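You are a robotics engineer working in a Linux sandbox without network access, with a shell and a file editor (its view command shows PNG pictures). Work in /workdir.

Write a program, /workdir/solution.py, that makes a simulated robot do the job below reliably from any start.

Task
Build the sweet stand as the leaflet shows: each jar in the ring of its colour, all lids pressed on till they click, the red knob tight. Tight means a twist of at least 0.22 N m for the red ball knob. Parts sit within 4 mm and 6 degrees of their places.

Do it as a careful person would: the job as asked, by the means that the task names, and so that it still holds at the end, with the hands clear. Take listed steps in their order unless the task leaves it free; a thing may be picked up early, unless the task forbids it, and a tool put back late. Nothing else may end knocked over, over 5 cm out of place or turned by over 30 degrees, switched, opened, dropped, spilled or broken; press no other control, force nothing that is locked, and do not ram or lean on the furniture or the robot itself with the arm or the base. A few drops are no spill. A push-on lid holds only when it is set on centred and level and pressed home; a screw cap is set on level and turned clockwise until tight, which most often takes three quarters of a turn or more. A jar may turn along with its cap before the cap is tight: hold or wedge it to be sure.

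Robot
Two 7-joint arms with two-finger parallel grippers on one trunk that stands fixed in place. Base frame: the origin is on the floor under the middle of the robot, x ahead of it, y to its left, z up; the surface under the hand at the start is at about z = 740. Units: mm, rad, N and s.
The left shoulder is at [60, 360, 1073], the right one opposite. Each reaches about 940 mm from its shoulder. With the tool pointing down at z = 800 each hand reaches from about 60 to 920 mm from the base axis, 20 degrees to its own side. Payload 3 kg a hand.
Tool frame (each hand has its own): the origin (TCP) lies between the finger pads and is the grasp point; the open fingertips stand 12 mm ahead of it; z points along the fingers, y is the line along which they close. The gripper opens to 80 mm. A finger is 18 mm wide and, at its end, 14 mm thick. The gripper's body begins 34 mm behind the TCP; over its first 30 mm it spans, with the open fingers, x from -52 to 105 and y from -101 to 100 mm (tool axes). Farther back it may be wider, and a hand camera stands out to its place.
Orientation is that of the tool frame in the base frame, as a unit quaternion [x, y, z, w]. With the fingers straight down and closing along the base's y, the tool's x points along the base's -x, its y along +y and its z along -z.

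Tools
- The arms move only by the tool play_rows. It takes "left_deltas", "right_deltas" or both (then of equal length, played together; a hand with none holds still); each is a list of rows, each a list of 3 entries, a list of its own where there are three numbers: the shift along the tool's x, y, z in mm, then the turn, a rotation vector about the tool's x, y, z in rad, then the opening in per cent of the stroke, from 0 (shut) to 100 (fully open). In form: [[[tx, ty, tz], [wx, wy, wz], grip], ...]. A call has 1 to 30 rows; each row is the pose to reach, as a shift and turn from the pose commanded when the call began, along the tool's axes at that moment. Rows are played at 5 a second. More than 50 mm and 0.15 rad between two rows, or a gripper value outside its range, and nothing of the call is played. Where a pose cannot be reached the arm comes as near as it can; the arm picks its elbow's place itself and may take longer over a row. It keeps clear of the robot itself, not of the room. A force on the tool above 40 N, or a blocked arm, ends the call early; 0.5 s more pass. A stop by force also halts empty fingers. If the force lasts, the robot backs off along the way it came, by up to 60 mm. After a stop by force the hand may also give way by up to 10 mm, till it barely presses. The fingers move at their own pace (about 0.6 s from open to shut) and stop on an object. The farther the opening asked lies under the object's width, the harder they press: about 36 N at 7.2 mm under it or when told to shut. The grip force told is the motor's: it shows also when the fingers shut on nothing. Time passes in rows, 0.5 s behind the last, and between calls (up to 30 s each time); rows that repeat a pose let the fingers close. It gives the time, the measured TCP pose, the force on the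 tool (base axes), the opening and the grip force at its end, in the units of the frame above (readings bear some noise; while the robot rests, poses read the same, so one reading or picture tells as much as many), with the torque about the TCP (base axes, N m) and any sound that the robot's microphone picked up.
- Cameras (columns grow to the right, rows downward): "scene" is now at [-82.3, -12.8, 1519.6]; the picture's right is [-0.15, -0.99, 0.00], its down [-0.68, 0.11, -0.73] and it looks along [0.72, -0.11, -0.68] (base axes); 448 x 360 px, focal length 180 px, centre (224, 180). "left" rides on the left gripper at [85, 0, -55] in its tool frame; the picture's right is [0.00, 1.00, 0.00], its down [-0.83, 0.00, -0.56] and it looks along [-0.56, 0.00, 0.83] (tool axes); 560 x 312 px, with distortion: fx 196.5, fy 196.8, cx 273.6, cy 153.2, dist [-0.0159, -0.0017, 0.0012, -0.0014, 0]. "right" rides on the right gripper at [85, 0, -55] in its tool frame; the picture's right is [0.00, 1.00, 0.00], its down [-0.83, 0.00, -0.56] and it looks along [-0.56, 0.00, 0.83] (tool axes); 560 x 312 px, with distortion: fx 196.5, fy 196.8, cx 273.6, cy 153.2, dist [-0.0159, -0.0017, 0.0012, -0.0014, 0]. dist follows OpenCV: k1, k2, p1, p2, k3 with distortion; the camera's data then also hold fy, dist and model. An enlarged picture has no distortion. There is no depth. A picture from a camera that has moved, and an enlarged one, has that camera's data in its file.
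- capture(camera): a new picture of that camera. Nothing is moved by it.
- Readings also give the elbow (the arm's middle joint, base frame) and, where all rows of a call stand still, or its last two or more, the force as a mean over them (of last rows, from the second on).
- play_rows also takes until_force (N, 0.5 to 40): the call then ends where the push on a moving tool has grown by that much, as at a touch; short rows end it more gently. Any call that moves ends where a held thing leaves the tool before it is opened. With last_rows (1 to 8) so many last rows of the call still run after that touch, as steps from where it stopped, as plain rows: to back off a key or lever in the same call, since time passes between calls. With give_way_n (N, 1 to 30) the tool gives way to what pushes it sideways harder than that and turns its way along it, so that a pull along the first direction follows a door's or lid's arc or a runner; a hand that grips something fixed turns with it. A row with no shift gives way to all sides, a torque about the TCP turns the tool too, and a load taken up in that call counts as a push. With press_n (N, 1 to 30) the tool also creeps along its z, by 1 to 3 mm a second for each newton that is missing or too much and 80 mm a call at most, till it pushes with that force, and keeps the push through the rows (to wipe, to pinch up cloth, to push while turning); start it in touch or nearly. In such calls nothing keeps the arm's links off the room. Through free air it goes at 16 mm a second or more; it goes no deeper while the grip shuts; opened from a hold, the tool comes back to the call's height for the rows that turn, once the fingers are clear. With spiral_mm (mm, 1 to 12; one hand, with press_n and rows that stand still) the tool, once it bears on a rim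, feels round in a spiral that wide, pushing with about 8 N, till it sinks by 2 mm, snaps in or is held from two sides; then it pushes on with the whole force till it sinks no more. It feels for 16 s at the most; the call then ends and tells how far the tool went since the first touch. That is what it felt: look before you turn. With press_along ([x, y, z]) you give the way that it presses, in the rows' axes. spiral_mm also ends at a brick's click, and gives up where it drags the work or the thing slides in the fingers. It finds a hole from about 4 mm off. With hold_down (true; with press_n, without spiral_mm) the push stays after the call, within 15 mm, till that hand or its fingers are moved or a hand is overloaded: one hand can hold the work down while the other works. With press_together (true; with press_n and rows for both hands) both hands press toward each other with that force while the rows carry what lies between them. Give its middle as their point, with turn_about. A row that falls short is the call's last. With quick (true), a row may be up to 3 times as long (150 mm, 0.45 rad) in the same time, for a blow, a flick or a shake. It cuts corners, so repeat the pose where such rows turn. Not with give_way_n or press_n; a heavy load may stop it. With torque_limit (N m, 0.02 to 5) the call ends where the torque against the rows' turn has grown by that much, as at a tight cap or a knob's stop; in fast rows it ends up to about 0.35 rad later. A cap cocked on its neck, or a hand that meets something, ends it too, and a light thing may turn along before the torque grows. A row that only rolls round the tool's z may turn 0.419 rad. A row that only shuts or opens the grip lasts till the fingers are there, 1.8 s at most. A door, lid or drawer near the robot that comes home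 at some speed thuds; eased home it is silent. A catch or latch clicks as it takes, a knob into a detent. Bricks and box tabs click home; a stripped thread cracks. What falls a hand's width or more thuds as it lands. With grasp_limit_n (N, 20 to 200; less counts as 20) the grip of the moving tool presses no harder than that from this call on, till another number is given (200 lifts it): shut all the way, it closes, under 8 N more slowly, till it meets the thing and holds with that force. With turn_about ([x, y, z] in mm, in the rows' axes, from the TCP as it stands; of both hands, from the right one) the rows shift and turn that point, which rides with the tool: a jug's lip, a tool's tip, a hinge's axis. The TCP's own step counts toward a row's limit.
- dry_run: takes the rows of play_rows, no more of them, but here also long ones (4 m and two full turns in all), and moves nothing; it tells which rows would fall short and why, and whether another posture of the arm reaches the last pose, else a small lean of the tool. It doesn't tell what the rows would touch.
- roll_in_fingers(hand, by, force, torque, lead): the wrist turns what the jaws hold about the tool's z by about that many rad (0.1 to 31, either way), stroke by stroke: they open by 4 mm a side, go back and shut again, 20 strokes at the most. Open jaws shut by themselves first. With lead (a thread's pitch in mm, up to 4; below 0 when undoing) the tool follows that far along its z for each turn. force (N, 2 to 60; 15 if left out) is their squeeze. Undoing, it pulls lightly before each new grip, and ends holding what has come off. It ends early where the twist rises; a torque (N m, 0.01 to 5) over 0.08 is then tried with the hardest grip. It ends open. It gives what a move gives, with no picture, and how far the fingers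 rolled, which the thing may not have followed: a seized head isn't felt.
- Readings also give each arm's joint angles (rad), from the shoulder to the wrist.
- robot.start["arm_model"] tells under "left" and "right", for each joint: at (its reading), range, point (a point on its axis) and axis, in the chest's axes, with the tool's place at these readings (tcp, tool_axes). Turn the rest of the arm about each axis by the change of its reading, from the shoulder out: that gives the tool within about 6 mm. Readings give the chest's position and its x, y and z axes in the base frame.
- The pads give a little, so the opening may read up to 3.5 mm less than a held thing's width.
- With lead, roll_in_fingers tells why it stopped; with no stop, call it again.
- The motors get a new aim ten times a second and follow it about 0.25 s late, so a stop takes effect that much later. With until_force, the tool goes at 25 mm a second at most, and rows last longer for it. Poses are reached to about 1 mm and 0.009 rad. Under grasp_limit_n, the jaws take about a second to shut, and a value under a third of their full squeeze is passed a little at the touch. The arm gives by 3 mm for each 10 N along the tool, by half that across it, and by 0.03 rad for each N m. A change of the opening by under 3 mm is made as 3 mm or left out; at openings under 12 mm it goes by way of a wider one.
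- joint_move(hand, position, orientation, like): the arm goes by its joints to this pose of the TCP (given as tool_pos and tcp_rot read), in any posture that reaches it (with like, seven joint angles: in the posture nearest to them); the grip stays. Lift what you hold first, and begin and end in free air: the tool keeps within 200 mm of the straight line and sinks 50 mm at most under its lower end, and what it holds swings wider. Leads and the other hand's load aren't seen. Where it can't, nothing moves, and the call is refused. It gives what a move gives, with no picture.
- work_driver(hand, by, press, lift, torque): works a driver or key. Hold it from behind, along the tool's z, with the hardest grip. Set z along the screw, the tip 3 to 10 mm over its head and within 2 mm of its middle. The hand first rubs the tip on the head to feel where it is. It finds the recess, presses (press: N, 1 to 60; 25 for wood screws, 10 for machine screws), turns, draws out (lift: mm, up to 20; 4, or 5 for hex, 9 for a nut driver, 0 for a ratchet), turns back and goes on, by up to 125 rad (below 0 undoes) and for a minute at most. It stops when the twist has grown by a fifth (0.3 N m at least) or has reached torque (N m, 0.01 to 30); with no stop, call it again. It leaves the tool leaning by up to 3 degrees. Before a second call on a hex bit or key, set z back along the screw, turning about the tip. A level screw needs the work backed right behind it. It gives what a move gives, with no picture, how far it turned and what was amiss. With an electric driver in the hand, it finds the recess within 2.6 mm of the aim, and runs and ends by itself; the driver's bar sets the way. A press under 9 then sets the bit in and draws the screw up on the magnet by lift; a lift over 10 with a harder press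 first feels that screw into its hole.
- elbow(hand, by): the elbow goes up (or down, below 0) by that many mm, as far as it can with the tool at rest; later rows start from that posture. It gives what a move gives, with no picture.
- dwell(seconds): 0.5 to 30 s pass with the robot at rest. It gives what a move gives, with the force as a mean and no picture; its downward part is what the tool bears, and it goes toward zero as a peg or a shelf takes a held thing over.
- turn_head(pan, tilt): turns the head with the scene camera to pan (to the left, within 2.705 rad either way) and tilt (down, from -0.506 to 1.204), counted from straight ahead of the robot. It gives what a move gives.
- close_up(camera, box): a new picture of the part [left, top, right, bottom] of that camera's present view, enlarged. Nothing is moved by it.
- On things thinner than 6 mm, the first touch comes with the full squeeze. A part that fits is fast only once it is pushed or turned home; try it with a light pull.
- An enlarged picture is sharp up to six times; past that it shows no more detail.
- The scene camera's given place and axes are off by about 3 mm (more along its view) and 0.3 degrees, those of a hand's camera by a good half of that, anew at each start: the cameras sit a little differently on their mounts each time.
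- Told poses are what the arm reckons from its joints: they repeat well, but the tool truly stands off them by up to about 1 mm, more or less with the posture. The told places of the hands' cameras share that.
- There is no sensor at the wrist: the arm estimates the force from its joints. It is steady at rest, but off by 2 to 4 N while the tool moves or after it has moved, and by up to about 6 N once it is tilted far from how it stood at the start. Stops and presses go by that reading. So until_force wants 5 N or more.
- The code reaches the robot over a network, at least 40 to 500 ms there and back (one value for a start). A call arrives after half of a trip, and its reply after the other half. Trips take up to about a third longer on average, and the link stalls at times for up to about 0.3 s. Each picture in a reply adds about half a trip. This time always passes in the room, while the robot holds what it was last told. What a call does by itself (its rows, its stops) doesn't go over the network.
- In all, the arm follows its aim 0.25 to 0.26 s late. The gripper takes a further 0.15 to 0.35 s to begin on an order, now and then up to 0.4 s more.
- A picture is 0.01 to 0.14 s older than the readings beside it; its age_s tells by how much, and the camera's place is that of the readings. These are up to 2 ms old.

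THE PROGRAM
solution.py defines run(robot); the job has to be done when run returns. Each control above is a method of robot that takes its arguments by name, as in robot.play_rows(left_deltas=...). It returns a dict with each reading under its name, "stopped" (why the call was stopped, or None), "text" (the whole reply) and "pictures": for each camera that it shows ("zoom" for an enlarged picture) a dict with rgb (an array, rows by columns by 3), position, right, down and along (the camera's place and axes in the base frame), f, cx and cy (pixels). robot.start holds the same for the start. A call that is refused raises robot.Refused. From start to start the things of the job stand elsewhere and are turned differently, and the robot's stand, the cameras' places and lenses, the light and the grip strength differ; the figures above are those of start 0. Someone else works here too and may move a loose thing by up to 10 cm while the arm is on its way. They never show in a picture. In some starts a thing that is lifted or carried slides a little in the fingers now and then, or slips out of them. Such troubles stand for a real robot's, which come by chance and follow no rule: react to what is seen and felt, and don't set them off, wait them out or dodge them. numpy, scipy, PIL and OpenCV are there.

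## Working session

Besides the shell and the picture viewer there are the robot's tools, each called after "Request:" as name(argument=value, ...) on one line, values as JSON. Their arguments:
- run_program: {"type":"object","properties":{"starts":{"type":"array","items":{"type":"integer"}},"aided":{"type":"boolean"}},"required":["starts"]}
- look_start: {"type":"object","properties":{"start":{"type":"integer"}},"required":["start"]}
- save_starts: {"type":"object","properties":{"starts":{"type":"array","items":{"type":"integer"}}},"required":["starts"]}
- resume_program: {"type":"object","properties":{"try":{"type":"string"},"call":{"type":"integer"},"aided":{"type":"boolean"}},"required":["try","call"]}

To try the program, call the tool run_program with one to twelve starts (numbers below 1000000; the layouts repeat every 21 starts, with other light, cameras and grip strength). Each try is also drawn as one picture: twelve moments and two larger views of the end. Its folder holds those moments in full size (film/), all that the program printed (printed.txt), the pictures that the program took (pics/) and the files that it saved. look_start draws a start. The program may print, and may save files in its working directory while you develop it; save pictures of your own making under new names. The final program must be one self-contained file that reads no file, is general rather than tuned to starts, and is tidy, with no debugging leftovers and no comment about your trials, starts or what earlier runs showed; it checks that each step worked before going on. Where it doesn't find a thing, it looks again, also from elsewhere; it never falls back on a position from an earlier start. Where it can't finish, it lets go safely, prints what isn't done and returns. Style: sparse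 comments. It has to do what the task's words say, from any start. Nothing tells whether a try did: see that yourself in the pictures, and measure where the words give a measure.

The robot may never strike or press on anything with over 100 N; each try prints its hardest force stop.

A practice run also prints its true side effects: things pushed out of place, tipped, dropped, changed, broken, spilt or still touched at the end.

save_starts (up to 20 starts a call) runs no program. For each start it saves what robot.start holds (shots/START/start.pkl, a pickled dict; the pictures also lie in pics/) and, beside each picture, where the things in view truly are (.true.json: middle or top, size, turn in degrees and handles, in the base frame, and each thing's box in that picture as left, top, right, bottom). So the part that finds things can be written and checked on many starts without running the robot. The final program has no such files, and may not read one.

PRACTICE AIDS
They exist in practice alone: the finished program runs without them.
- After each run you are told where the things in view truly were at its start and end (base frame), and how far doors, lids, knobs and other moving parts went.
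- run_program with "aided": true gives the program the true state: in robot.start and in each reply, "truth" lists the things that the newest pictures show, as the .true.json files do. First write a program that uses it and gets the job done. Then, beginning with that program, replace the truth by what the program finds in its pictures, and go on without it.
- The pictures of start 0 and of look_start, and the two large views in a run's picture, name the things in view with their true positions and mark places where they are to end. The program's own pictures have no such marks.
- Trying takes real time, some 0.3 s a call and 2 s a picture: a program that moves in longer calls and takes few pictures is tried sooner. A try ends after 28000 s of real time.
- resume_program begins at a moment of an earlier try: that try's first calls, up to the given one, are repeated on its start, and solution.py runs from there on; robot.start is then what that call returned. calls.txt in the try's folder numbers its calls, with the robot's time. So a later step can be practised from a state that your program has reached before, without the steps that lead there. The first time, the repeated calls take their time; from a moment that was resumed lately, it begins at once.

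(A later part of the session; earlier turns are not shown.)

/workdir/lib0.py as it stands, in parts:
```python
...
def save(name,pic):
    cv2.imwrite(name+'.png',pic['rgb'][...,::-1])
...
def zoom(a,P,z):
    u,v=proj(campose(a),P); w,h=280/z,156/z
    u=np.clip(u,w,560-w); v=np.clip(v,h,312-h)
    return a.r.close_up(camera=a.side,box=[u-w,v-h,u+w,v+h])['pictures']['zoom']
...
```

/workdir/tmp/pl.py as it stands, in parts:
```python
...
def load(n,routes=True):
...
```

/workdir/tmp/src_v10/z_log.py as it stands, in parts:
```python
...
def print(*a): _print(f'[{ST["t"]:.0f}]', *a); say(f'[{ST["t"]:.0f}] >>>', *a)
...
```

Request:
run_program(starts=[132,1086,1123,1138,1100,1101,1021,1046,1114,1079,1030,1083], aided=false)

```text
start 132: the program ran to its end; ended at 1272 s after 597 calls; force stops 0; side effects: none; picture: runs/049_start132/film.png
truly, at the start (base frame, mm): sweet stand base middle [751.0, -199.0, 874.0], turned -88.0 degrees; red sweet jar middle [718.0, 157.0, 781.0], turned 108.0 degrees; yellow sweet jar middle [609.0, 79.0, 781.0], turned 27.0 degrees; green sweet jar middle [720.0, 5.0, 781.0], turned 14.0 degrees; blue sweet jar middle [607.0, 231.0, 781.0], turned 13.0 degrees; orange sweet jar middle [610.0, 3.0, 781.0], turned 89.0 degrees; pink sweet jar middle [719.0, 81.0, 781.0], turned -174.0 degrees; purple sweet jar middle [608.0, 155.0, 781.0], turned -111.0 degrees; white sweet jar middle [717.0, 233.0, 781.0], turned 176.0 degrees; long spacer sleeve middle [827.0, 234.0, 806.0], turned 1.0 degrees; short spacer sleeve middle [844.0, 150.0, 774.0], turned -40.0 degrees; upper tier middle [789.0, -559.0, 764.0], turned -84.0 degrees; jar lid middle [584.0, -247.0, 754.0], turned 35.0 degrees; jar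 lid middle [670.0, -400.0, 758.0], turned 6.0 degrees; jar lid middle [750.0, -391.0, 758.0], turned 6.0 degrees; jar lid middle [829.0, -383.0, 758.0], turned 6.0 degrees
truly, at the end (base frame, mm): sweet stand base middle [752.0, -199.0, 874.0], turned -88.0 degrees; red sweet jar middle [677.0, -201.0, 813.0], turned 54.0 degrees; yellow sweet jar middle [732.0, -272.0, 813.0], turned 7.0 degrees; green sweet jar middle [816.0, -240.0, 813.0], turned -16.0 degrees; blue sweet jar middle [812.0, -151.0, 813.0], turned -132.0 degrees; orange sweet jar middle [727.0, -127.0, 813.0], turned -11.0 degrees; pink sweet jar middle [728.0, -244.0, 943.0], turned -149.0 degrees; purple sweet jar middle [805.0, -197.0, 943.0], turned -71.0 degrees; white sweet jar middle [726.0, -155.0, 943.0], turned 76.0 degrees; long spacer sleeve middle [751.0, -200.0, 838.0], turned -49.0 degrees; short spacer sleeve middle [752.0, -199.0, 971.0], turned -87.0 degrees; upper tier middle [752.0, -199.0, 921.0], turned -88.0 degrees; jar lid middle [728.0, -244.0, 986.0], turned 50.0 degrees; jar lid middle [727.0, -127.0, 856.0], turned 71.0 degrees; jar lid middle [732.0, -272.0, 856.0], turned -15.0 degrees; jar lid middle [816.0, -240.0, 856.0], turned 36.0 degrees
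The stand is built.

start 1086: the program ran to its end; ended at 1724 s after 932 calls; force stops 0; side effects: none; picture: runs/049_start1086/film.png
truly, at the start (base frame, mm): sweet stand base middle [785.0, -189.0, 874.0], turned -91.0 degrees; red sweet jar middle [779.0, 145.0, 781.0], turned 108.0 degrees; yellow sweet jar middle [670.0, 67.0, 781.0], turned 27.0 degrees; green sweet jar middle [781.0, -7.0, 781.0], turned 14.0 degrees; blue sweet jar middle [668.0, 219.0, 781.0], turned 13.0 degrees; orange sweet jar middle [671.0, -9.0, 781.0], turned 89.0 degrees; pink sweet jar middle [780.0, 69.0, 781.0], turned -174.0 degrees; purple sweet jar middle [669.0, 143.0, 781.0], turned -111.0 degrees; white sweet jar middle [778.0, 221.0, 781.0], turned 176.0 degrees; long spacer sleeve middle [888.0, 222.0, 806.0], turned 1.0 degrees; short spacer sleeve middle [875.0, 87.0, 774.0], turned -92.0 degrees; upper tier middle [809.0, -574.0, 764.0], turned -94.0 degrees; jar lid middle [640.0, -390.0, 758.0], turned -4.0 degrees; jar lid middle [720.0, -396.0, 758.0], turned -4.0 degrees; jar lid middle [802.0, -415.0, 758.0], turned -151.0 degrees; jar lid middle [886.0, -438.0, 758.0], turned 175.0 degrees
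truly, at the end (base frame, mm): sweet stand base middle [785.0, -189.0, 874.0], turned -91.0 degrees; red sweet jar middle [710.0, -187.0, 813.0], turned 73.0 degrees; yellow sweet jar middle [761.0, -260.0, 813.0], turned 2.0 degrees; green sweet jar middle [846.0, -235.0, 813.0], turned -12.0 degrees; blue sweet jar middle [848.0, -145.0, 813.0], turned -107.0 degrees; orange sweet jar middle [764.0, -116.0, 813.0], turned -21.0 degrees; pink sweet jar middle [757.0, -232.0, 943.0], turned -144.0 degrees; purple sweet jar middle [836.0, -190.0, 943.0], turned -136.0 degrees; white sweet jar middle [760.0, -144.0, 943.0], turned 67.0 degrees; long spacer sleeve middle [785.0, -190.0, 838.0], turned -44.0 degrees; short spacer sleeve middle [785.0, -189.0, 971.0], turned -57.0 degrees; upper tier middle [785.0, -189.0, 921.0], turned -92.0 degrees; jar lid middle [757.0, -232.0, 986.0], turned 50.0 degrees; jar lid middle [710.0, -187.0, 856.0], turned -4.0 degrees; jar lid middle [761.0, -260.0, 856.0], turned -117.0 degrees; jar lid middle [846.0, -235.0, 856.0], turned -110.0 degrees
setback: the knob slipped out
setback: the knob slipped out
setback: the knob slipped out
The stand is built.

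start 1123: the program ran to its end; ended at 1141 s after 635 calls; force stops 0; side effects: none; picture: runs/049_start1123/film.png
truly, at the start (base frame, mm): sweet stand base middle [768.0, -216.0, 874.0], turned -89.0 degrees; red sweet jar middle [686.0, 138.0, 781.0], turned -89.0 degrees; yellow sweet jar middle [605.0, 62.0, 781.0], turned 26.0 degrees; green sweet jar middle [715.0, -14.0, 781.0], turned 13.0 degrees; blue sweet jar middle [683.0, 221.0, 781.0], turned -93.0 degrees; orange sweet jar middle [557.0, -226.0, 777.0], turned -60.0 degrees; pink sweet jar middle [715.0, 62.0, 781.0], turned -175.0 degrees; purple sweet jar middle [589.0, 224.0, 781.0], turned 88.0 degrees; white sweet jar middle [820.0, 144.0, 781.0], turned -115.0 degrees; long spacer sleeve middle [825.0, 214.0, 806.0], turned 0.0 degrees; short spacer sleeve middle [829.0, 267.0, 770.0], turned 35.0 degrees; upper tier middle [764.0, -566.0, 764.0], turned -90.0 degrees; jar lid middle [587.0, -122.0, 754.0], turned -141.0 degrees; jar lid middle [598.0, -389.0, 758.0], turned 70.0 degrees; jar lid middle [731.0, -432.0, 758.0], turned -87.0 degrees; jar lid middle [798.0, -434.0, 758.0], turned 90.0 degrees
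truly, at the end (base frame, mm): sweet stand base middle [768.0, -216.0, 874.0], turned -89.0 degrees; red sweet jar middle [693.0, -217.0, 813.0], turned -164.0 degrees; yellow sweet jar middle [747.0, -289.0, 813.0], turned 21.0 degrees; green sweet jar middle [831.0, -259.0, 813.0], turned 18.0 degrees; blue sweet jar middle [830.0, -170.0, 813.0], turned 167.0 degrees; orange sweet jar middle [745.0, -143.0, 813.0], turned -139.0 degrees; pink sweet jar middle [744.0, -260.0, 943.0], turned -150.0 degrees; purple sweet jar middle [821.0, -214.0, 943.0], turned 74.0 degrees; white sweet jar middle [742.0, -171.0, 943.0], turned 126.0 degrees; long spacer sleeve middle [768.0, -215.0, 838.0], turned -69.0 degrees; short spacer sleeve middle [769.0, -215.0, 971.0], turned 20.0 degrees; upper tier middle [768.0, -215.0, 921.0], turned -89.0 degrees; jar lid middle [745.0, -143.0, 856.0], turned 169.0 degrees; jar lid middle [742.0, -171.0, 986.0], turned 40.0 degrees; jar lid middle [747.0, -289.0, 856.0], turned -117.0 degrees; jar lid middle [831.0, -259.0, 856.0], turned -169.0 degrees
The stand is built.

start 1138: the program ran to its end; ended at 1297 s after 670 calls; force stops 0; side effects: none; picture: runs/049_start1138/film.png
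truly, at the start (base frame, mm): sweet stand base middle [767.0, -153.0, 874.0], turned -90.0 degrees; red sweet jar middle [730.0, 197.0, 781.0], turned 109.0 degrees; yellow sweet jar middle [623.0, 118.0, 781.0], turned 28.0 degrees; green sweet jar middle [827.0, 188.0, 781.0], turned 58.0 degrees; blue sweet jar middle [618.0, 270.0, 781.0], turned 14.0 degrees; orange sweet jar middle [625.0, 42.0, 781.0], turned 90.0 degrees; pink sweet jar middle [746.0, 63.0, 781.0], turned -73.0 degrees; purple sweet jar middle [620.0, 194.0, 781.0], turned -111.0 degrees; white sweet jar middle [728.0, 273.0, 781.0], turned 177.0 degrees; long spacer sleeve middle [838.0, 277.0, 806.0], turned 2.0 degrees; short spacer sleeve middle [843.0, 125.0, 774.0], turned 2.0 degrees; upper tier middle [771.0, -507.0, 764.0], turned -88.0 degrees; jar lid middle [583.0, -343.0, 758.0], turned 2.0 degrees; jar lid middle [663.0, -340.0, 758.0], turned 2.0 degrees; jar lid middle [743.0, -337.0, 758.0], turned 2.0 degrees; jar lid middle [823.0, -334.0, 758.0], turned 2.0 degrees
truly, at the end (base frame, mm): sweet stand base middle [767.0, -153.0, 874.0], turned -90.0 degrees; red sweet jar middle [692.0, -152.0, 813.0], turned 60.0 degrees; yellow sweet jar middle [745.0, -225.0, 813.0], turned -7.0 degrees; green sweet jar middle [830.0, -197.0, 813.0], turned 49.0 degrees; blue sweet jar middle [830.0, -107.0, 813.0], turned -111.0 degrees; orange sweet jar middle [744.0, -80.0, 813.0], turned -15.0 degrees; pink sweet jar middle [742.0, -197.0, 943.0], turned 2.0 degrees; purple sweet jar middle [820.0, -152.0, 943.0], turned 160.0 degrees; white sweet jar middle [742.0, -107.0, 943.0], turned 83.0 degrees; long spacer sleeve middle [768.0, -153.0, 838.0], turned -51.0 degrees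; short spacer sleeve middle [767.0, -152.0, 971.0], turned -30.0 degrees; upper tier middle [767.0, -152.0, 921.0], turned -90.0 degrees; jar lid middle [742.0, -197.0, 986.0], turned 62.0 degrees; jar lid middle [830.0, -107.0, 856.0], turned -43.0 degrees; jar lid middle [745.0, -225.0, 856.0], turned -3.0 degrees; jar lid middle [830.0, -197.0, 856.0], turned 121.0 degrees
setback: the green jar is not where it was
The stand is built.

start 1100: the program ran to its end; ended at 1221 s after 681 calls; force stops 0; side effects: none; picture: runs/049_start1100/film.png
truly, at the start (base frame, mm): sweet stand base middle [789.0, -195.0, 874.0], turned -86.0 degrees; red sweet jar middle [797.0, 145.0, 781.0], turned 178.0 degrees; yellow sweet jar middle [662.0, 86.0, 781.0], turned 21.0 degrees; green sweet jar middle [764.0, 1.0, 781.0], turned 8.0 degrees; blue sweet jar middle [675.0, 238.0, 781.0], turned 7.0 degrees; orange sweet jar middle [655.0, 11.0, 781.0], turned 83.0 degrees; pink sweet jar middle [771.0, 76.0, 781.0], turned -180.0 degrees; purple sweet jar middle [668.0, 162.0, 781.0], turned -118.0 degrees; white sweet jar middle [785.0, 228.0, 781.0], turned 170.0 degrees; long spacer sleeve middle [894.0, 218.0, 806.0], turned -5.0 degrees; short spacer sleeve middle [886.0, 129.0, 774.0], turned 168.0 degrees; upper tier middle [838.0, -555.0, 764.0], turned -86.0 degrees; jar lid middle [607.0, -236.0, 754.0], turned -24.0 degrees; jar lid middle [725.0, -391.0, 758.0], turned 4.0 degrees; jar lid middle [805.0, -386.0, 758.0], turned 4.0 degrees; jar lid middle [873.0, -420.0, 758.0], turned 1.0 degrees
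truly, at the end (base frame, mm): sweet stand base middle [789.0, -195.0, 874.0], turned -85.0 degrees; red sweet jar middle [715.0, -201.0, 813.0], turned 153.0 degrees; yellow sweet jar middle [773.0, -269.0, 813.0], turned 6.0 degrees; green sweet jar middle [855.0, -235.0, 813.0], turned -22.0 degrees; blue sweet jar middle [848.0, -145.0, 813.0], turned -103.0 degrees; orange sweet jar middle [762.0, -124.0, 813.0], turned -16.0 degrees; pink sweet jar middle [767.0, -241.0, 943.0], turned -162.0 degrees; purple sweet jar middle [842.0, -190.0, 943.0], turned -163.0 degrees; white sweet jar middle [761.0, -153.0, 943.0], turned 66.0 degrees; long spacer sleeve middle [789.0, -196.0, 838.0], turned -55.0 degrees; short spacer sleeve middle [790.0, -195.0, 971.0], turned 90.0 degrees; upper tier middle [789.0, -195.0, 921.0], turned -86.0 degrees; jar lid middle [767.0, -241.0, 986.0], turned 21.0 degrees; jar lid middle [848.0, -145.0, 856.0], turned -72.0 degrees; jar lid middle [773.0, -269.0, 856.0], turned -16.0 degrees; jar lid middle [855.0, -235.0, 856.0], turned 65.0 degrees
setback: the pink jar is not where it was
The stand is built.

start 1101: the program ran to its end; ended at 1231 s after 678 calls; force stops 0; side effects: none; picture: runs/049_start1101/film.png
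truly, at the start (base frame, mm): sweet stand base middle [763.0, -138.0, 874.0], turned -87.0 degrees; red sweet jar middle [719.0, 218.0, 781.0], turned 107.0 degrees; yellow sweet jar middle [629.0, 110.0, 781.0], turned 92.0 degrees; green sweet jar middle [719.0, 66.0, 781.0], turned 13.0 degrees; blue sweet jar middle [609.0, 294.0, 781.0], turned 12.0 degrees; orange sweet jar middle [585.0, -129.0, 777.0], turned -100.0 degrees; pink sweet jar middle [719.0, 142.0, 781.0], turned -175.0 degrees; purple sweet jar middle [609.0, 218.0, 781.0], turned -112.0 degrees; white sweet jar middle [719.0, 294.0, 781.0], turned 175.0 degrees; long spacer sleeve middle [829.0, 293.0, 806.0], turned 0.0 degrees; short spacer sleeve middle [825.0, 90.0, 774.0], turned 0.0 degrees; upper tier middle [788.0, -500.0, 764.0], turned -85.0 degrees; jar lid middle [593.0, -345.0, 758.0], turned 5.0 degrees; jar lid middle [672.0, -338.0, 758.0], turned 5.0 degrees; jar lid middle [753.0, -349.0, 758.0], turned -107.0 degrees; jar lid middle [832.0, -325.0, 758.0], turned 5.0 degrees
truly, at the end (base frame, mm): sweet stand base middle [762.0, -138.0, 874.0], turned -87.0 degrees; red sweet jar middle [687.0, -141.0, 813.0], turned 73.0 degrees; yellow sweet jar middle [744.0, -211.0, 813.0], turned 72.0 degrees; green sweet jar middle [825.0, -179.0, 813.0], turned 7.0 degrees; blue sweet jar middle [820.0, -90.0, 813.0], turned -18.0 degrees; orange sweet jar middle [735.0, -67.0, 813.0], turned 166.0 degrees; pink sweet jar middle [738.0, -185.0, 943.0], turned -145.0 degrees; purple sweet jar middle [814.0, -135.0, 943.0], turned 128.0 degrees; white sweet jar middle [734.0, -96.0, 943.0], turned 76.0 degrees; long spacer sleeve middle [762.0, -138.0, 838.0], turned -52.0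 degrees; short spacer sleeve middle [762.0, -138.0, 971.0], turned -20.0 degrees; upper tier middle [762.0, -138.0, 921.0], turned -87.0 degrees; jar lid middle [738.0, -185.0, 986.0], turned 50.0 degrees; jar lid middle [820.0, -90.0, 856.0], turned -145.0 degrees; jar lid middle [744.0, -211.0, 856.0], turned -101.0 degrees; jar lid middle [825.0, -179.0, 856.0], turned 125.0 degrees
setback: the lid is not where it was
The stand is built.

start 1021: the program ran to its end; ended at 1329 s after 605 calls; force stops 0; side effects: none; picture: runs/049_start1021/film.png
truly, at the start (base frame, mm): sweet stand base middle [714.0, -204.0, 874.0], turned -92.0 degrees; red sweet jar middle [700.0, 122.0, 781.0], turned -27.0 degrees; yellow sweet jar middle [605.0, 62.0, 781.0], turned 26.0 degrees; green sweet jar middle [715.0, -14.0, 781.0], turned 13.0 degrees; blue sweet jar middle [605.0, 214.0, 781.0], turned 12.0 degrees; orange sweet jar middle [605.0, -14.0, 781.0], turned 89.0 degrees; pink sweet jar middle [800.0, 133.0, 781.0], turned 51.0 degrees; purple sweet jar middle [605.0, 138.0, 781.0], turned -112.0 degrees; white sweet jar middle [715.0, 214.0, 781.0], turned 176.0 degrees; long spacer sleeve middle [825.0, 214.0, 806.0], turned 0.0 degrees; short spacer sleeve middle [798.0, 267.0, 770.0], turned 177.0 degrees; upper tier middle [754.0, -562.0, 764.0], turned -93.0 degrees; jar lid middle [543.0, -277.0, 754.0], turned 102.0 degrees; jar lid middle [543.0, -195.0, 754.0], turned -36.0 degrees; jar lid middle [741.0, -390.0, 758.0], turned -3.0 degrees; jar lid middle [810.0, -435.0, 758.0], turned 0.0 degrees
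truly, at the end (base frame, mm): sweet stand base middle [714.0, -204.0, 874.0], turned -92.0 degrees; red sweet jar middle [640.0, -201.0, 813.0], turned -52.0 degrees; yellow sweet jar middle [690.0, -275.0, 813.0], turned 1.0 degrees; green sweet jar middle [775.0, -250.0, 813.0], turned -22.0 degrees; blue sweet jar middle [778.0, -160.0, 813.0], turned -132.0 degrees; orange sweet jar middle [694.0, -130.0, 813.0], turned -21.0 degrees; pink sweet jar middle [689.0, -248.0, 943.0], turned 76.0 degrees; purple sweet jar middle [767.0, -204.0, 943.0], turned 164.0 degrees; white sweet jar middle [691.0, -159.0, 943.0], turned 86.0 degrees; long spacer sleeve middle [714.0, -204.0, 838.0], turned 7.0 degrees; short spacer sleeve middle [714.0, -204.0, 971.0], turned 135.0 degrees; upper tier middle [715.0, -204.0, 921.0], turned -92.0 degrees; jar lid middle [689.0, -248.0, 986.0], turned 122.0 degrees; jar lid middle [691.0, -159.0, 986.0], turned -121.0 degrees; jar lid middle [690.0, -275.0, 856.0], turned -28.0 degrees; jar lid middle [775.0, -250.0, 856.0], turned -10.0 degrees
The stand is built.

start 1046: the program ran to its end; ended at 1174 s after 627 calls; force stops 0; side effects: none; picture: runs/049_start1046/film.png
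truly, at the start (base frame, mm): sweet stand base middle [784.0, -207.0, 874.0], turned -89.0 degrees; red sweet jar middle [717.0, 146.0, 781.0], turned 110.0 degrees; yellow sweet jar middle [611.0, 65.0, 781.0], turned 29.0 degrees; green sweet jar middle [724.0, -6.0, 781.0], turned 15.0 degrees; blue sweet jar middle [705.0, 231.0, 781.0], turned -64.0 degrees; orange sweet jar middle [614.0, -11.0, 781.0], turned 91.0 degrees; pink sweet jar middle [721.0, 70.0, 781.0], turned -172.0 degrees; purple sweet jar middle [629.0, 184.0, 781.0], turned 94.0 degrees; white sweet jar middle [836.0, 141.0, 781.0], turned -58.0 degrees; long spacer sleeve middle [824.0, 227.0, 806.0], turned 3.0 degrees; short spacer sleeve middle [827.0, 42.0, 774.0], turned -117.0 degrees; upper tier middle [770.0, -559.0, 764.0], turned -93.0 degrees; jar lid middle [610.0, -195.0, 754.0], turned -5.0 degrees; jar lid middle [676.0, -384.0, 758.0], turned -3.0 degrees; jar lid middle [755.0, -387.0, 758.0], turned -3.0 degrees; jar lid middle [835.0, -412.0, 758.0], turned -33.0 degrees
truly, at the end (base frame, mm): sweet stand base middle [784.0, -207.0, 874.0], turned -89.0 degrees; red sweet jar middle [709.0, -209.0, 813.0], turned 65.0 degrees; yellow sweet jar middle [763.0, -279.0, 813.0], turned -2.0 degrees; green sweet jar middle [848.0, -251.0, 813.0], turned 31.0 degrees; blue sweet jar middle [845.0, -161.0, 813.0], turned 171.0 degrees; orange sweet jar middle [760.0, -135.0, 813.0], turned -14.0 degrees; pink sweet jar middle [760.0, -252.0, 943.0], turned -147.0 degrees; purple sweet jar middle [837.0, -206.0, 943.0], turned 25.0 degrees; white sweet jar middle [759.0, -163.0, 943.0], turned -148.0 degrees; long spacer sleeve middle [784.0, -207.0, 838.0], turned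 -47.0 degrees; short spacer sleeve middle [784.0, -207.0, 971.0], turned -117.0 degrees; upper tier middle [785.0, -207.0, 921.0], turned -89.0 degrees; jar lid middle [837.0, -206.0, 986.0], turned 5.0 degrees; jar lid middle [709.0, -209.0, 856.0], turned 1.0 degrees; jar lid middle [763.0, -279.0, 856.0], turned -12.0 degrees; jar lid middle [848.0, -251.0, 856.0], turned 8.0 degrees
The stand is built.

start 1114: the program ran to its end; ended at 1085 s after 612 calls; force stops 0; side effects: none; picture: runs/049_start1114/film.png
truly, at the start (base frame, mm): sweet stand base middle [778.0, -209.0, 874.0], turned -93.0 degrees; red sweet jar middle [718.0, 141.0, 781.0], turned 105.0 degrees; yellow sweet jar middle [604.0, 70.0, 781.0], turned 24.0 degrees; green sweet jar middle [765.0, -11.0, 781.0], turned 89.0 degrees; blue sweet jar middle [611.0, 222.0, 781.0], turned 10.0 degrees; orange sweet jar middle [601.0, -6.0, 781.0], turned 86.0 degrees; pink sweet jar middle [714.0, 65.0, 781.0], turned -177.0 degrees; purple sweet jar middle [608.0, 146.0, 781.0], turned -115.0 degrees; white sweet jar middle [721.0, 217.0, 781.0], turned 173.0 degrees; long spacer sleeve middle [831.0, 212.0, 806.0], turned -3.0 degrees; short spacer sleeve middle [811.0, 116.0, 774.0], turned -52.0 degrees; upper tier middle [777.0, -557.0, 764.0], turned -90.0 degrees; jar lid middle [595.0, -386.0, 758.0], turned 0.0 degrees; jar lid middle [675.0, -386.0, 758.0], turned 0.0 degrees; jar lid middle [755.0, -386.0, 758.0], turned 0.0 degrees; jar lid middle [842.0, -397.0, 758.0], turned 54.0 degrees
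truly, at the end (base frame, mm): sweet stand base middle [778.0, -209.0, 874.0], turned -93.0 degrees; red sweet jar middle [704.0, -205.0, 813.0], turned 51.0 degrees; yellow sweet jar middle [752.0, -280.0, 813.0], turned -2.0 degrees; green sweet jar middle [837.0, -257.0, 813.0], turned 89.0 degrees; blue sweet jar middle [843.0, -167.0, 813.0], turned -175.0 degrees; orange sweet jar middle [760.0, -135.0, 813.0], turned -19.0 degrees; pink sweet jar middle [751.0, -251.0, 943.0], turned -157.0 degrees; purple sweet jar middle [830.0, -212.0, 943.0], turned -171.0 degrees; white sweet jar middle [756.0, -163.0, 943.0], turned 78.0 degrees; long spacer sleeve middle [779.0, -209.0, 838.0], turned -77.0 degrees; short spacer sleeve middle [779.0, -209.0, 971.0], turned -91.0 degrees; upper tier middle [778.0, -208.0, 921.0], turned -94.0 degrees; jar lid middle [751.0, -251.0, 986.0], turned 60.0 degrees; jar lid middle [843.0, -167.0, 856.0], turned -145.0 degrees; jar lid middle [752.0, -280.0, 856.0], turned -15.0 degrees; jar lid middle [837.0, -257.0, 856.0], turned 74.0 degrees
The stand is built.

start 1079: the program ran to its end; ended at 1256 s after 642 calls; force stops 0; side effects: none; picture: runs/049_start1079/film.png
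truly, at the start (base frame, mm): sweet stand base middle [789.0, -195.0, 874.0], turned -86.0 degrees; red sweet jar middle [797.0, 145.0, 781.0], turned 178.0 degrees; yellow sweet jar middle [662.0, 86.0, 781.0], turned 21.0 degrees; green sweet jar middle [764.0, 1.0, 781.0], turned 8.0 degrees; blue sweet jar middle [675.0, 238.0, 781.0], turned 7.0 degrees; orange sweet jar middle [655.0, 11.0, 781.0], turned 83.0 degrees; pink sweet jar middle [771.0, 76.0, 781.0], turned -180.0 degrees; purple sweet jar middle [668.0, 162.0, 781.0], turned -118.0 degrees; white sweet jar middle [785.0, 228.0, 781.0], turned 170.0 degrees; long spacer sleeve middle [894.0, 218.0, 806.0], turned -5.0 degrees; short spacer sleeve middle [886.0, 129.0, 774.0], turned 168.0 degrees; upper tier middle [838.0, -555.0, 764.0], turned -86.0 degrees; jar lid middle [607.0, -236.0, 754.0], turned -24.0 degrees; jar lid middle [725.0, -391.0, 758.0], turned 4.0 degrees; jar lid middle [805.0, -386.0, 758.0], turned 4.0 degrees; jar lid middle [873.0, -420.0, 758.0], turned 1.0 degrees
truly, at the end (base frame, mm): sweet stand base middle [789.0, -195.0, 874.0], turned -86.0 degrees; red sweet jar middle [715.0, -201.0, 813.0], turned 154.0 degrees; yellow sweet jar middle [772.0, -270.0, 813.0], turned 6.0 degrees; green sweet jar middle [855.0, -235.0, 813.0], turned -22.0 degrees; blue sweet jar middle [848.0, -146.0, 813.0], turned -103.0 degrees; orange sweet jar middle [761.0, -125.0, 813.0], turned -22.0 degrees; pink sweet jar middle [767.0, -241.0, 943.0], turned 155.0 degrees; purple sweet jar middle [841.0, -191.0, 943.0], turned 153.0 degrees; white sweet jar middle [760.0, -153.0, 943.0], turned 95.0 degrees; long spacer sleeve middle [789.0, -195.0, 838.0], turned -60.0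 degrees; short spacer sleeve middle [789.0, -196.0, 971.0], turned 157.0 degrees; upper tier middle [789.0, -196.0, 921.0], turned -86.0 degrees; jar lid middle [767.0, -241.0, 986.0], turned 1.0 degrees; jar lid middle [848.0, -146.0, 856.0], turned -72.0 degrees; jar lid middle [772.0, -270.0, 856.0], turned -16.0 degrees; jar lid middle [855.0, -235.0, 856.0], turned 66.0 degrees
The stand is built.

start 1030: the program ran to its end; ended at 1148 s after 611 calls; force stops 0; side effects: none; picture: runs/049_start1030/film.png
truly, at the start (base frame, mm): sweet stand base middle [778.0, -209.0, 874.0], turned -93.0 degrees; red sweet jar middle [718.0, 141.0, 781.0], turned 105.0 degrees; yellow sweet jar middle [604.0, 70.0, 781.0], turned 24.0 degrees; green sweet jar middle [765.0, -11.0, 781.0], turned 89.0 degrees; blue sweet jar middle [611.0, 222.0, 781.0], turned 10.0 degrees; orange sweet jar middle [601.0, -6.0, 781.0], turned 86.0 degrees; pink sweet jar middle [714.0, 65.0, 781.0], turned -177.0 degrees; purple sweet jar middle [608.0, 146.0, 781.0], turned -115.0 degrees; white sweet jar middle [721.0, 217.0, 781.0], turned 173.0 degrees; long spacer sleeve middle [831.0, 212.0, 806.0], turned -3.0 degrees; short spacer sleeve middle [811.0, 116.0, 774.0], turned -52.0 degrees; upper tier middle [777.0, -557.0, 764.0], turned -90.0 degrees; jar lid middle [595.0, -386.0, 758.0], turned 0.0 degrees; jar lid middle [675.0, -386.0, 758.0], turned 0.0 degrees; jar lid middle [755.0, -386.0, 758.0], turned 0.0 degrees; jar lid middle [842.0, -397.0, 758.0], turned 54.0 degrees
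truly, at the end (base frame, mm): sweet stand base middle [778.0, -209.0, 874.0], turned -93.0 degrees; red sweet jar middle [703.0, -205.0, 813.0], turned 50.0 degrees; yellow sweet jar middle [752.0, -279.0, 813.0], turned -2.0 degrees; green sweet jar middle [838.0, -258.0, 813.0], turned 88.0 degrees; blue sweet jar middle [842.0, -168.0, 813.0], turned 180.0 degrees; orange sweet jar middle [759.0, -135.0, 813.0], turned -19.0 degrees; pink sweet jar middle [750.0, -252.0, 943.0], turned -157.0 degrees; purple sweet jar middle [830.0, -212.0, 943.0], turned -169.0 degrees; white sweet jar middle [755.0, -163.0, 943.0], turned 78.0 degrees; long spacer sleeve middle [777.0, -209.0, 838.0], turned -78.0 degrees; short spacer sleeve middle [777.0, -209.0, 971.0], turned -91.0 degrees; upper tier middle [778.0, -209.0, 921.0], turned -93.0 degrees; jar lid middle [750.0, -252.0, 986.0], turned 30.0 degrees; jar lid middle [842.0, -168.0, 856.0], turned -150.0 degrees; jar lid middle [752.0, -279.0, 856.0], turned -10.0 degrees; jar lid middle [838.0, -258.0, 856.0], turned 73.0 degrees
The stand is built.

start 1083: the program ran to its end; ended at 1187 s after 687 calls; force stops 0; side effects: none; picture: runs/049_start1083/film.png
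truly, at the start (base frame, mm): sweet stand base middle [743.0, -209.0, 874.0], turned -86.0 degrees; red sweet jar middle [839.0, 140.0, 781.0], turned 131.0 degrees; yellow sweet jar middle [605.0, 62.0, 781.0], turned 26.0 degrees; green sweet jar middle [715.0, -14.0, 781.0], turned 13.0 degrees; blue sweet jar middle [605.0, 214.0, 781.0], turned 12.0 degrees; orange sweet jar middle [605.0, -14.0, 781.0], turned 89.0 degrees; pink sweet jar middle [715.0, 62.0, 781.0], turned -175.0 degrees; purple sweet jar middle [605.0, 138.0, 781.0], turned -112.0 degrees; white sweet jar middle [754.0, 161.0, 781.0], turned -69.0 degrees; long spacer sleeve middle [825.0, 214.0, 806.0], turned 0.0 degrees; short spacer sleeve middle [683.0, 127.0, 774.0], turned -79.0 degrees; upper tier middle [759.0, -579.0, 764.0], turned -96.0 degrees; jar lid middle [596.0, -390.0, 758.0], turned -6.0 degrees; jar lid middle [564.0, -187.0, 754.0], turned -56.0 degrees; jar lid middle [755.0, -407.0, 758.0], turned -6.0 degrees; jar lid middle [835.0, -416.0, 758.0], turned -6.0 degrees
truly, at the end (base frame, mm): sweet stand base middle [743.0, -209.0, 874.0], turned -86.0 degrees; red sweet jar middle [668.0, -214.0, 813.0], turned 176.0 degrees; yellow sweet jar middle [726.0, -283.0, 813.0], turned 6.0 degrees; green sweet jar middle [808.0, -248.0, 813.0], turned -17.0 degrees; blue sweet jar middle [801.0, -160.0, 813.0], turned -123.0 degrees; orange sweet jar middle [715.0, -138.0, 813.0], turned -16.0 degrees; pink sweet jar middle [720.0, -255.0, 943.0], turned 159.0 degrees; purple sweet jar middle [795.0, -204.0, 943.0], turned 142.0 degrees; white sweet jar middle [714.0, -166.0, 943.0], turned -157.0 degrees; long spacer sleeve middle [743.0, -209.0, 838.0], turned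 -54.0 degrees; short spacer sleeve middle [742.0, -209.0, 971.0], turned -123.0 degrees; upper tier middle [742.0, -209.0, 921.0], turned -86.0 degrees; jar lid middle [714.0, -166.0, 986.0], turned -26.0 degrees; jar lid middle [720.0, -255.0, 986.0], turned -46.0 degrees; jar lid middle [726.0, -283.0, 856.0], turned -26.0 degrees; jar lid middle [808.0, -248.0, 856.0], turned -1.0 degrees
setback: the pink jar slipped out
The stand is built.
```

```bash
cd /workdir; ls runs/049_start1086 runs/049_start1086/film; cat runs/049_start1086/printed.txt; cat tmp/srch.py; awk '{print $1,$2,$4}' runs/049_start1086/calls.txt | awk '{printf "%s:%s ",$1,substr($3,1,1)} NR%40==0{print ""}' | head -30
```

```text
runs/049_start1086:
calls.txt
film
film.png
pics
printed.txt
solution.py

runs/049_start1086/film:
00_0s.png
01_53s.png
02_103s.png
03_168s.png
04_266s.png
05_410s.png
06_568s.png
07_744s.png
08_936s.png
09_1158s.png
10_1454s.png
11_1724s.png
setback: the knob slipped out
setback: the knob slipped out
setback: the knob slipped out
The stand is built.
"""montage of the close search views that follow each later overview"""
import sys,json,glob,numpy as np
from PIL import Image, ImageDraw
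rows=[]
for run in sys.argv[1:]:
    ns=sorted(int(f.split('/')[-1].split('_')[0]) for f in glob.glob(f'/workdir/runs/{run}/pics/*zoom.png'))
    Z=[json.load(open(f'/workdir/runs/{run}/pics/{n:03d}_zoom.json'))['position'][2] for n in ns]
    ov=[abs(z-1180)<3 for z in Z]
    for i in range(14,len(ns)-3):
        if all(ov[i:i+4]) and not ov[i-1]:
            j=i
            while j<len(ns) and ov[j]: j+=1
            rows.append([(run,ns[k]) for k in (i-2,i-1,j,j+1) if k<len(ns)])
W,H=400,223
m=Image.new('RGB',(W*4,H*len(rows)))
for r,row in enumerate(rows):
    for c,(run,n) in enumerate(row):
        im=Image.open(f'/workdir/runs/{run}/pics/{n:03d}_zoom.png').convert('RGB').point(lambda v:int(255*(v/255)**0.8)).resize((W,H))
        ImageDraw.Draw(im).text((4,4),f'{run} {n}',fill='yellow'); m.paste(im,(c*W,r*H))
m.save('/workdir/tmp/srch.png'); print(len(rows))
1:p 2:c 3:p 4:c 5:j 6:j 7:j 8:j 9:j 10:j 11:c 12:j 13:c 14:j 15:c 16:j 17:c 18:j 19:j 20:j 21:j 22:j 23:j 24:j 25:j 26:c 27:j 28:j 29:c 30:j 31:c 32:j 33:c 34:j 35:c 36:p 37:j 38:j 39:c 40:j 
41:c 42:j 43:p 44:p 45:p 46:j 47:j 48:j 49:c 50:j 51:c 52:j 53:p 54:p 55:p 56:c 57:p 58:j 59:j 60:j 61:j 62:c 63:j 64:c 65:j 66:p 67:p 68:p 69:j 70:j 71:j 72:c 73:j 74:c 75:j 76:p 77:p 78:p 79:c 80:p 
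81:j 82:j 83:j 84:j 85:c 86:j 87:c 88:j 89:p 90:p 91:p 92:j 93:j 94:j 95:c 96:j 97:c 98:j 99:p 100:p 101:p 102:c 103:p 104:j 105:j 106:c 107:j 108:c 109:j 110:p 111:p 112:p 113:j 114:j 115:j 116:j 117:c 118:j 119:c 120:j 
121:p 122:p 123:p 124:c 125:p 126:j 127:j 128:j 129:c 130:j 131:c 132:j 133:p 134:p 135:p 136:j 137:j 138:j 139:c 140:j 141:c 142:j 143:p 144:p 145:p 146:c 147:p 148:j 149:j 150:j 151:j 152:j 153:c 154:j 155:c 156:j 157:p 158:p 159:p 160:j 
161:j 162:c 163:j 164:c 165:j 166:p 167:p 168:p 169:p 170:p 171:p 172:p 173:j 174:j 175:c 176:j 177:c 178:j 179:p 180:p 181:p 182:j 183:c 184:j 185:c 186:j 187:p 188:p 189:p 190:p 191:p 192:p 193:j 194:j 195:c 196:j 197:c 198:j 199:p 200:p 
201:p 202:j 203:j 204:c 205:j 206:c 207:j 208:p 209:p 210:p 211:p 212:p 213:p 214:j 215:j 216:j 217:j 218:j 219:j 220:c 221:j 222:c 223:j 224:p 225:p 226:p 227:j 228:j 229:j 230:j 231:j 232:j 233:j 234:j 235:j 236:c 237:j 238:c 239:j 240:p 
241:p 242:p 243:p 244:p 245:p 246:j 247:j 248:j 249:j 250:j 251:c 252:j 253:c 254:j 255:p 256:p 257:p 258:j 259:j 260:j 261:j 262:j 263:c 264:j 265:c 266:j 267:p 268:p 269:p 270:p 271:p 272:j 273:j 274:j 275:c 276:j 277:j 278:p 279:j 280:j 
281:c 282:j 283:c 284:j 285:p 286:p 287:p 288:j 289:j 290:c 291:j 292:p 293:p 294:p 295:j 296:j 297:p 298:j 299:j 300:c 301:j 302:j 303:j 304:j 305:c 306:j 307:c 308:j 309:p 310:p 311:p 312:j 313:j 314:j 315:c 316:j 317:c 318:j 319:p 320:p 
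321:p 322:p 323:p 324:p 325:j 326:j 327:c 328:j 329:c 330:p 331:j 332:j 333:j 334:c 335:j 336:c 337:j 338:p 339:p 340:p 341:j 342:j 343:j 344:c 345:j 346:c 347:j 348:p 349:p 350:p 351:p 352:p 353:j 354:c 355:j 356:j 357:p 358:j 359:j 360:c 
361:j 362:c 363:j 364:p 365:p 366:p 367:j 368:j 369:j 370:c 371:j 372:p 373:p 374:p 375:j 376:j 377:p 378:j 379:j 380:j 381:c 382:j 383:c 384:j 385:p 386:p 387:p 388:j 389:j 390:c 391:j 392:c 393:j 394:p 395:p 396:p 397:p 398:p 399:j 400:j 
401:c 402:j 403:j 404:p 405:j 406:j 407:j 408:c 409:j 410:c 411:j 412:p 413:p 414:p 415:j 416:j 417:j 418:j 419:c 420:j 421:p 422:p 423:p 424:j 425:j 426:p 427:j 428:j 429:j 430:c 431:j 432:c 433:j 434:p 435:p 436:p 437:p 438:p 439:j 440:j 
441:j 442:j 443:j 444:j 445:j 446:j 447:c 448:j 449:c 450:j 451:c 452:j 453:c 454:j 455:j 456:j 457:j 458:j 459:j 460:j 461:c 462:j 463:j 464:c 465:j 466:c 467:j 468:c 469:j 470:c 471:j 472:c 473:j 474:j 475:c 476:j 477:c 478:j 479:j 480:j 
481:p 482:j 483:j 484:c 485:j 486:c 487:j 488:p 489:p 490:p 491:j 492:j 493:j 494:j 495:c 496:j 497:p 498:p 499:p 500:j 501:j 502:j 503:j 504:j 505:j 506:c 507:j 508:j 509:j 510:c 511:j 512:j 513:j 514:c 515:j 516:j 517:j 518:p 519:j 520:j 
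521:j 522:c 523:j 524:c 525:j 526:p 527:p 528:p 529:j 530:j 531:j 532:j 533:c 534:j 535:p 536:p 537:p 538:j 539:j 540:j 541:j 542:j 543:c 544:j 545:j 546:c 547:j 548:j 549:j 550:c 551:j 552:j 553:j 554:p 555:j 556:j 557:c 558:j 559:c 560:j 
561:p 562:p 563:p 564:j 565:c 566:j 567:p 568:p 569:p 570:j 571:j 572:p 573:j 574:j 575:j 576:c 577:j 578:c 579:j 580:p 581:p 582:p 583:p 584:p 585:j 586:j 587:j 588:j 589:j 590:j 591:j 592:c 593:j 594:c 595:j 596:c 597:j 598:c 599:j 600:j 
601:j 602:j 603:j 604:j 605:j 606:j 607:c 608:j 609:j 610:c 611:j 612:c 613:j 614:c 615:j 616:j 617:c 618:j 619:c 620:j 621:j 622:c 623:j 624:c 625:j 626:j 627:p 628:j 629:j 630:j 631:j 632:c 633:j 634:c 635:j 636:p 637:p 638:p 639:j 640:p 
641:j 642:j 643:j 644:j 645:j 646:j 647:j 648:c 649:j 650:c 651:j 652:c 653:j 654:c 655:j 656:j 657:j 658:j 659:j 660:j 661:j 662:c 663:j 664:j 665:c 666:j 667:c 668:j 669:c 670:j 671:c 672:j 673:c 674:j 675:j 676:c 677:j 678:c 679:j 680:j 
681:p 682:j 683:j 684:j 685:c 686:j 687:c 688:j 689:p 690:p 691:p 692:j 693:j 694:j 695:j 696:c 697:j 698:p 699:p 700:p 701:j 702:c 703:j 704:j 705:c 706:j 707:c 708:j 709:j 710:p 711:j 712:j 713:j 714:c 715:j 716:c 717:j 718:p 719:p 720:p 
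721:j 722:j 723:j 724:c 725:j 726:p 727:p 728:p 729:j 730:c 731:j 732:j 733:c 734:j 735:c 736:p 737:j 738:j 739:j 740:c 741:j 742:c 743:j 744:p 745:p 746:p 747:j 748:j 749:c 750:j 751:c 752:j 753:p 754:j 755:p 756:p 757:p 758:p 759:p 760:p 
761:p 762:j 763:j 764:j 765:c 766:j 767:c 768:j 769:p 770:r 771:r 772:p 773:p 774:p 775:j 776:j 777:c 778:j 779:c 780:j 781:p 782:p 783:p 784:j 785:j 786:j 787:c 788:j 789:c 790:j 791:p 792:p 793:p 794:c 795:j 796:j 797:j 798:p 799:j 800:j 
801:c 802:j 803:c 804:j 805:p 806:p 807:p 808:j 809:j 810:c 811:j 812:p 813:p 814:p 815:j 816:j 817:p 818:j 819:j 820:j 821:c 822:j 823:c 824:j 825:p 826:p 827:p 828:j 829:j 830:j 831:c 832:j 833:c 834:j 835:p 836:p 837:p 838:c 839:p 840:j 
841:j 842:j 843:c 844:j 845:c 846:j 847:p 848:p 849:p 850:j 851:j 852:j 853:j 854:c 855:j 856:c 857:j 858:p 859:p 860:p 861:c 862:p 863:j 864:j 865:j 866:c 867:j 868:c 869:j 870:p 871:p 872:p 873:j 874:j 875:j 876:c 877:j 878:c 879:j 880:p 
881:p 882:p 883:p 884:p 885:p 886:j 887:j 888:j 889:c 890:j 891:c 892:j 893:p 894:p 895:p 896:j 897:j 898:j 899:c 900:j 901:c 902:j 903:p 904:p 905:p 906:p 907:p 908:p 909:p 910:j 911:j 912:j 913:c 914:j 915:c 916:j 917:p 918:p 919:p 920:j 
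921:j 922:c 923:j 924:c 925:j 926:p 927:p 928:p 929:p 930:p 931:j 932:j 
```

View /workdir/runs/049_start1086/film.png

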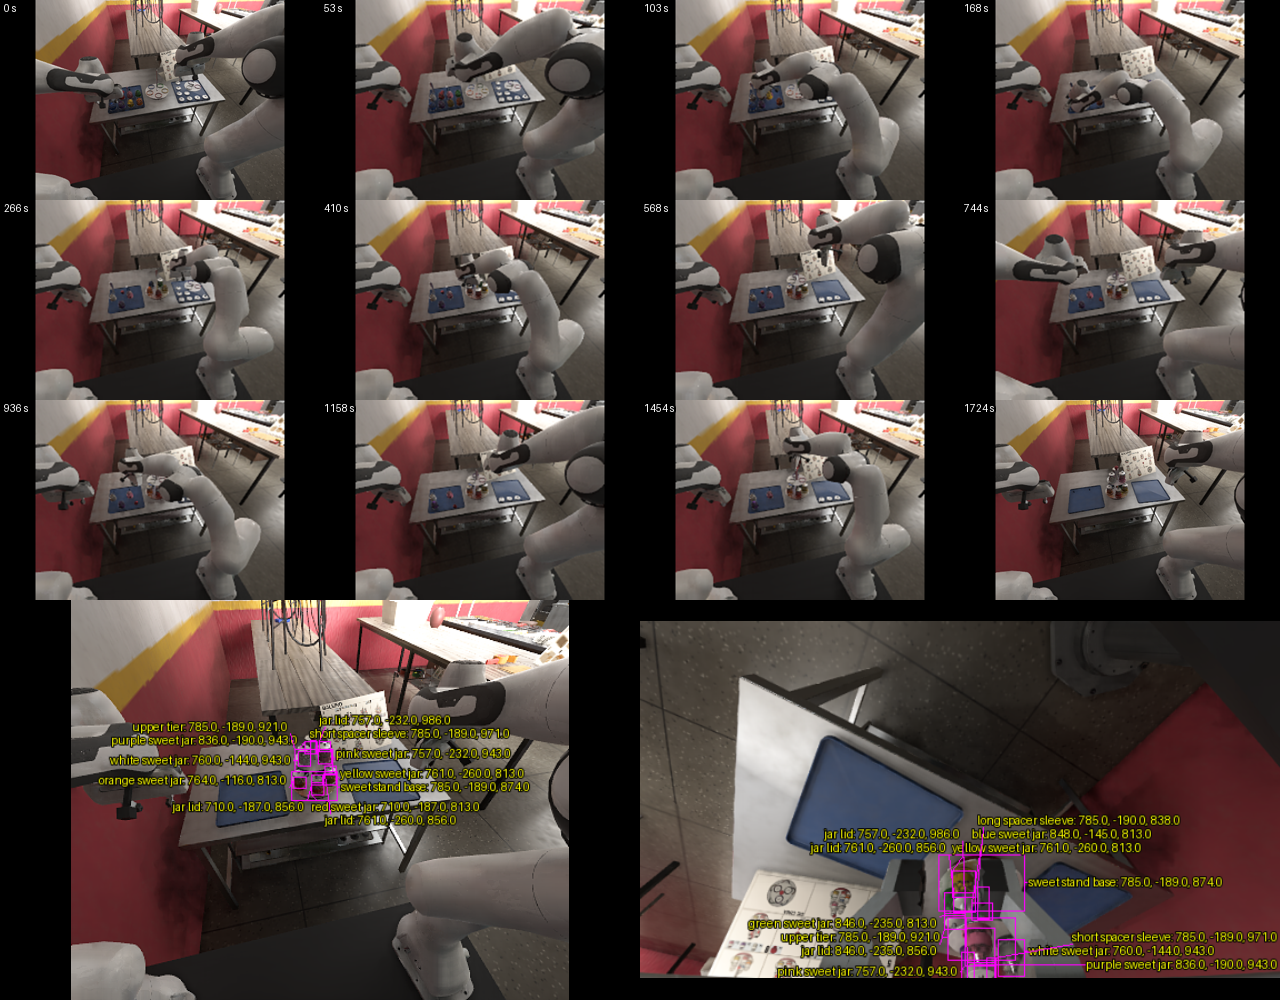

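```bash
cd /workdir; cat > tmp/pm.py <<'E'
import sys,glob,json
from PIL import Image, ImageDraw
run=sys.argv[1]; ns=[int(a) for a in sys.argv[2:]]
W,H=400,223
m=Image.new('RGB',(W*4,H*((len(ns)+3)//4)))
for k,n in enumerate(ns):
    im=Image.open(f'/workdir/runs/{run}/pics/{n:03d}_zoom.png').convert('RGB').point(lambda v:int(255*(v/255)**0.8)).resize((W,H))
    p=json.load(open(f'/workdir/runs/{run}/pics/{n:03d}_zoom.json'))['position']
    ImageDraw.Draw(im).text((4,4),f'{n} {p}',fill='yellow'); m.paste(im,((k%4)*W,(k//4)*H))
m.save('/workdir/tmp/m1.png')
E
ls runs/049_start1086/pics | grep zoom.png | cut -c1-3 | tr '\n' ' '; echo; sed -n '430,440p;576,586p;632,642p' runs/049_start1086/calls.txt
```

```text
002 004 013 015 018 020 032 035 038 040 042 047 050 060 062 068 076 078 088 091 097 104 107 116 118 124 129 131 142 144 150 155 157 167 169 174 182 184 192 194 207 209 215 217 228 230 238 240 255 258 273 275 289 291 302 304 315 322 324 331 342 347 349 358 360 371 373 378 380 389 391 399 406 408 417 428 430 438 440 449 457 459 468 480 482 497 499 502 504 512 515 517 519 521 523 526 528 536 538 547 559 563 567 576 578 587 597 600 605 612 615 621 632 634 649 651 653 655 664 667 669 671 674 676 679 681 690 692 706 708 710 712 720 723 726 728 730 732 735 737 744 746 755 761 764 766 774 776 784 790 793 795 800 802 809 812 826 828 840 842 850 852 857 864 866 873 885 887 895 897 902 907 909 918 920 925 931 933 941 943 954 956 964 966 978 980 988 990 
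430 713.6 s close_up
431 714.8 s joint_move
432 715.0 s close_up
433 715.9 s joint_move
434 718.4 s play_rows
435 720.3 s play_rows
436 722.2 s play_rows
437 723.6 s play_rows
438 724.9 s play_rows
439 726.8 s joint_move
440 729.2 s joint_move
576 1018.9 s close_up
577 1020.2 s joint_move
578 1020.3 s close_up
579 1021.3 s joint_move
580 1023.7 s play_rows
581 1025.1 s play_rows
582 1026.6 s play_rows
583 1028.0 s play_rows
584 1030.4 s play_rows
585 1032.7 s joint_move
586 1034.4 s joint_move
632 1107.1 s close_up
633 1108.3 s joint_move
634 1108.5 s close_up
635 1109.4 s joint_move
636 1111.9 s play_rows
637 1113.8 s play_rows
638 1116.3 s play_rows
639 1117.1 s joint_move
640 1118.6 s play_rows
641 1121.6 s joint_move
642 1123.6 s joint_move
```

```bash
cd /workdir; python3 - <<'E'
import glob,subprocess
run='049_start1086'
ns=sorted(int(f.split('/')[-1].split('_')[0]) for f in glob.glob(f'runs/{run}/pics/*zoom.png'))
cs=[int(l.split()[0]) for l in open(f'runs/{run}/calls.txt') if 'close_up' in l]
m=dict(zip(cs,ns)); print(len(ns),len(cs))
want=[430,432,472,474,484,486,495,506,522,533,543,550,559,565,576,578,618,620,632,634,672,674,685,687,696,702,716,742]
subprocess.run(['python3','tmp/pm.py',run]+[str(m[c]) for c in want]); print([(c,m[c]) for c in want])
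E
```

```text
188 188Traceback (most recent call last):
  File "<stdin>", line 7, in <module>
KeyError: 474
```

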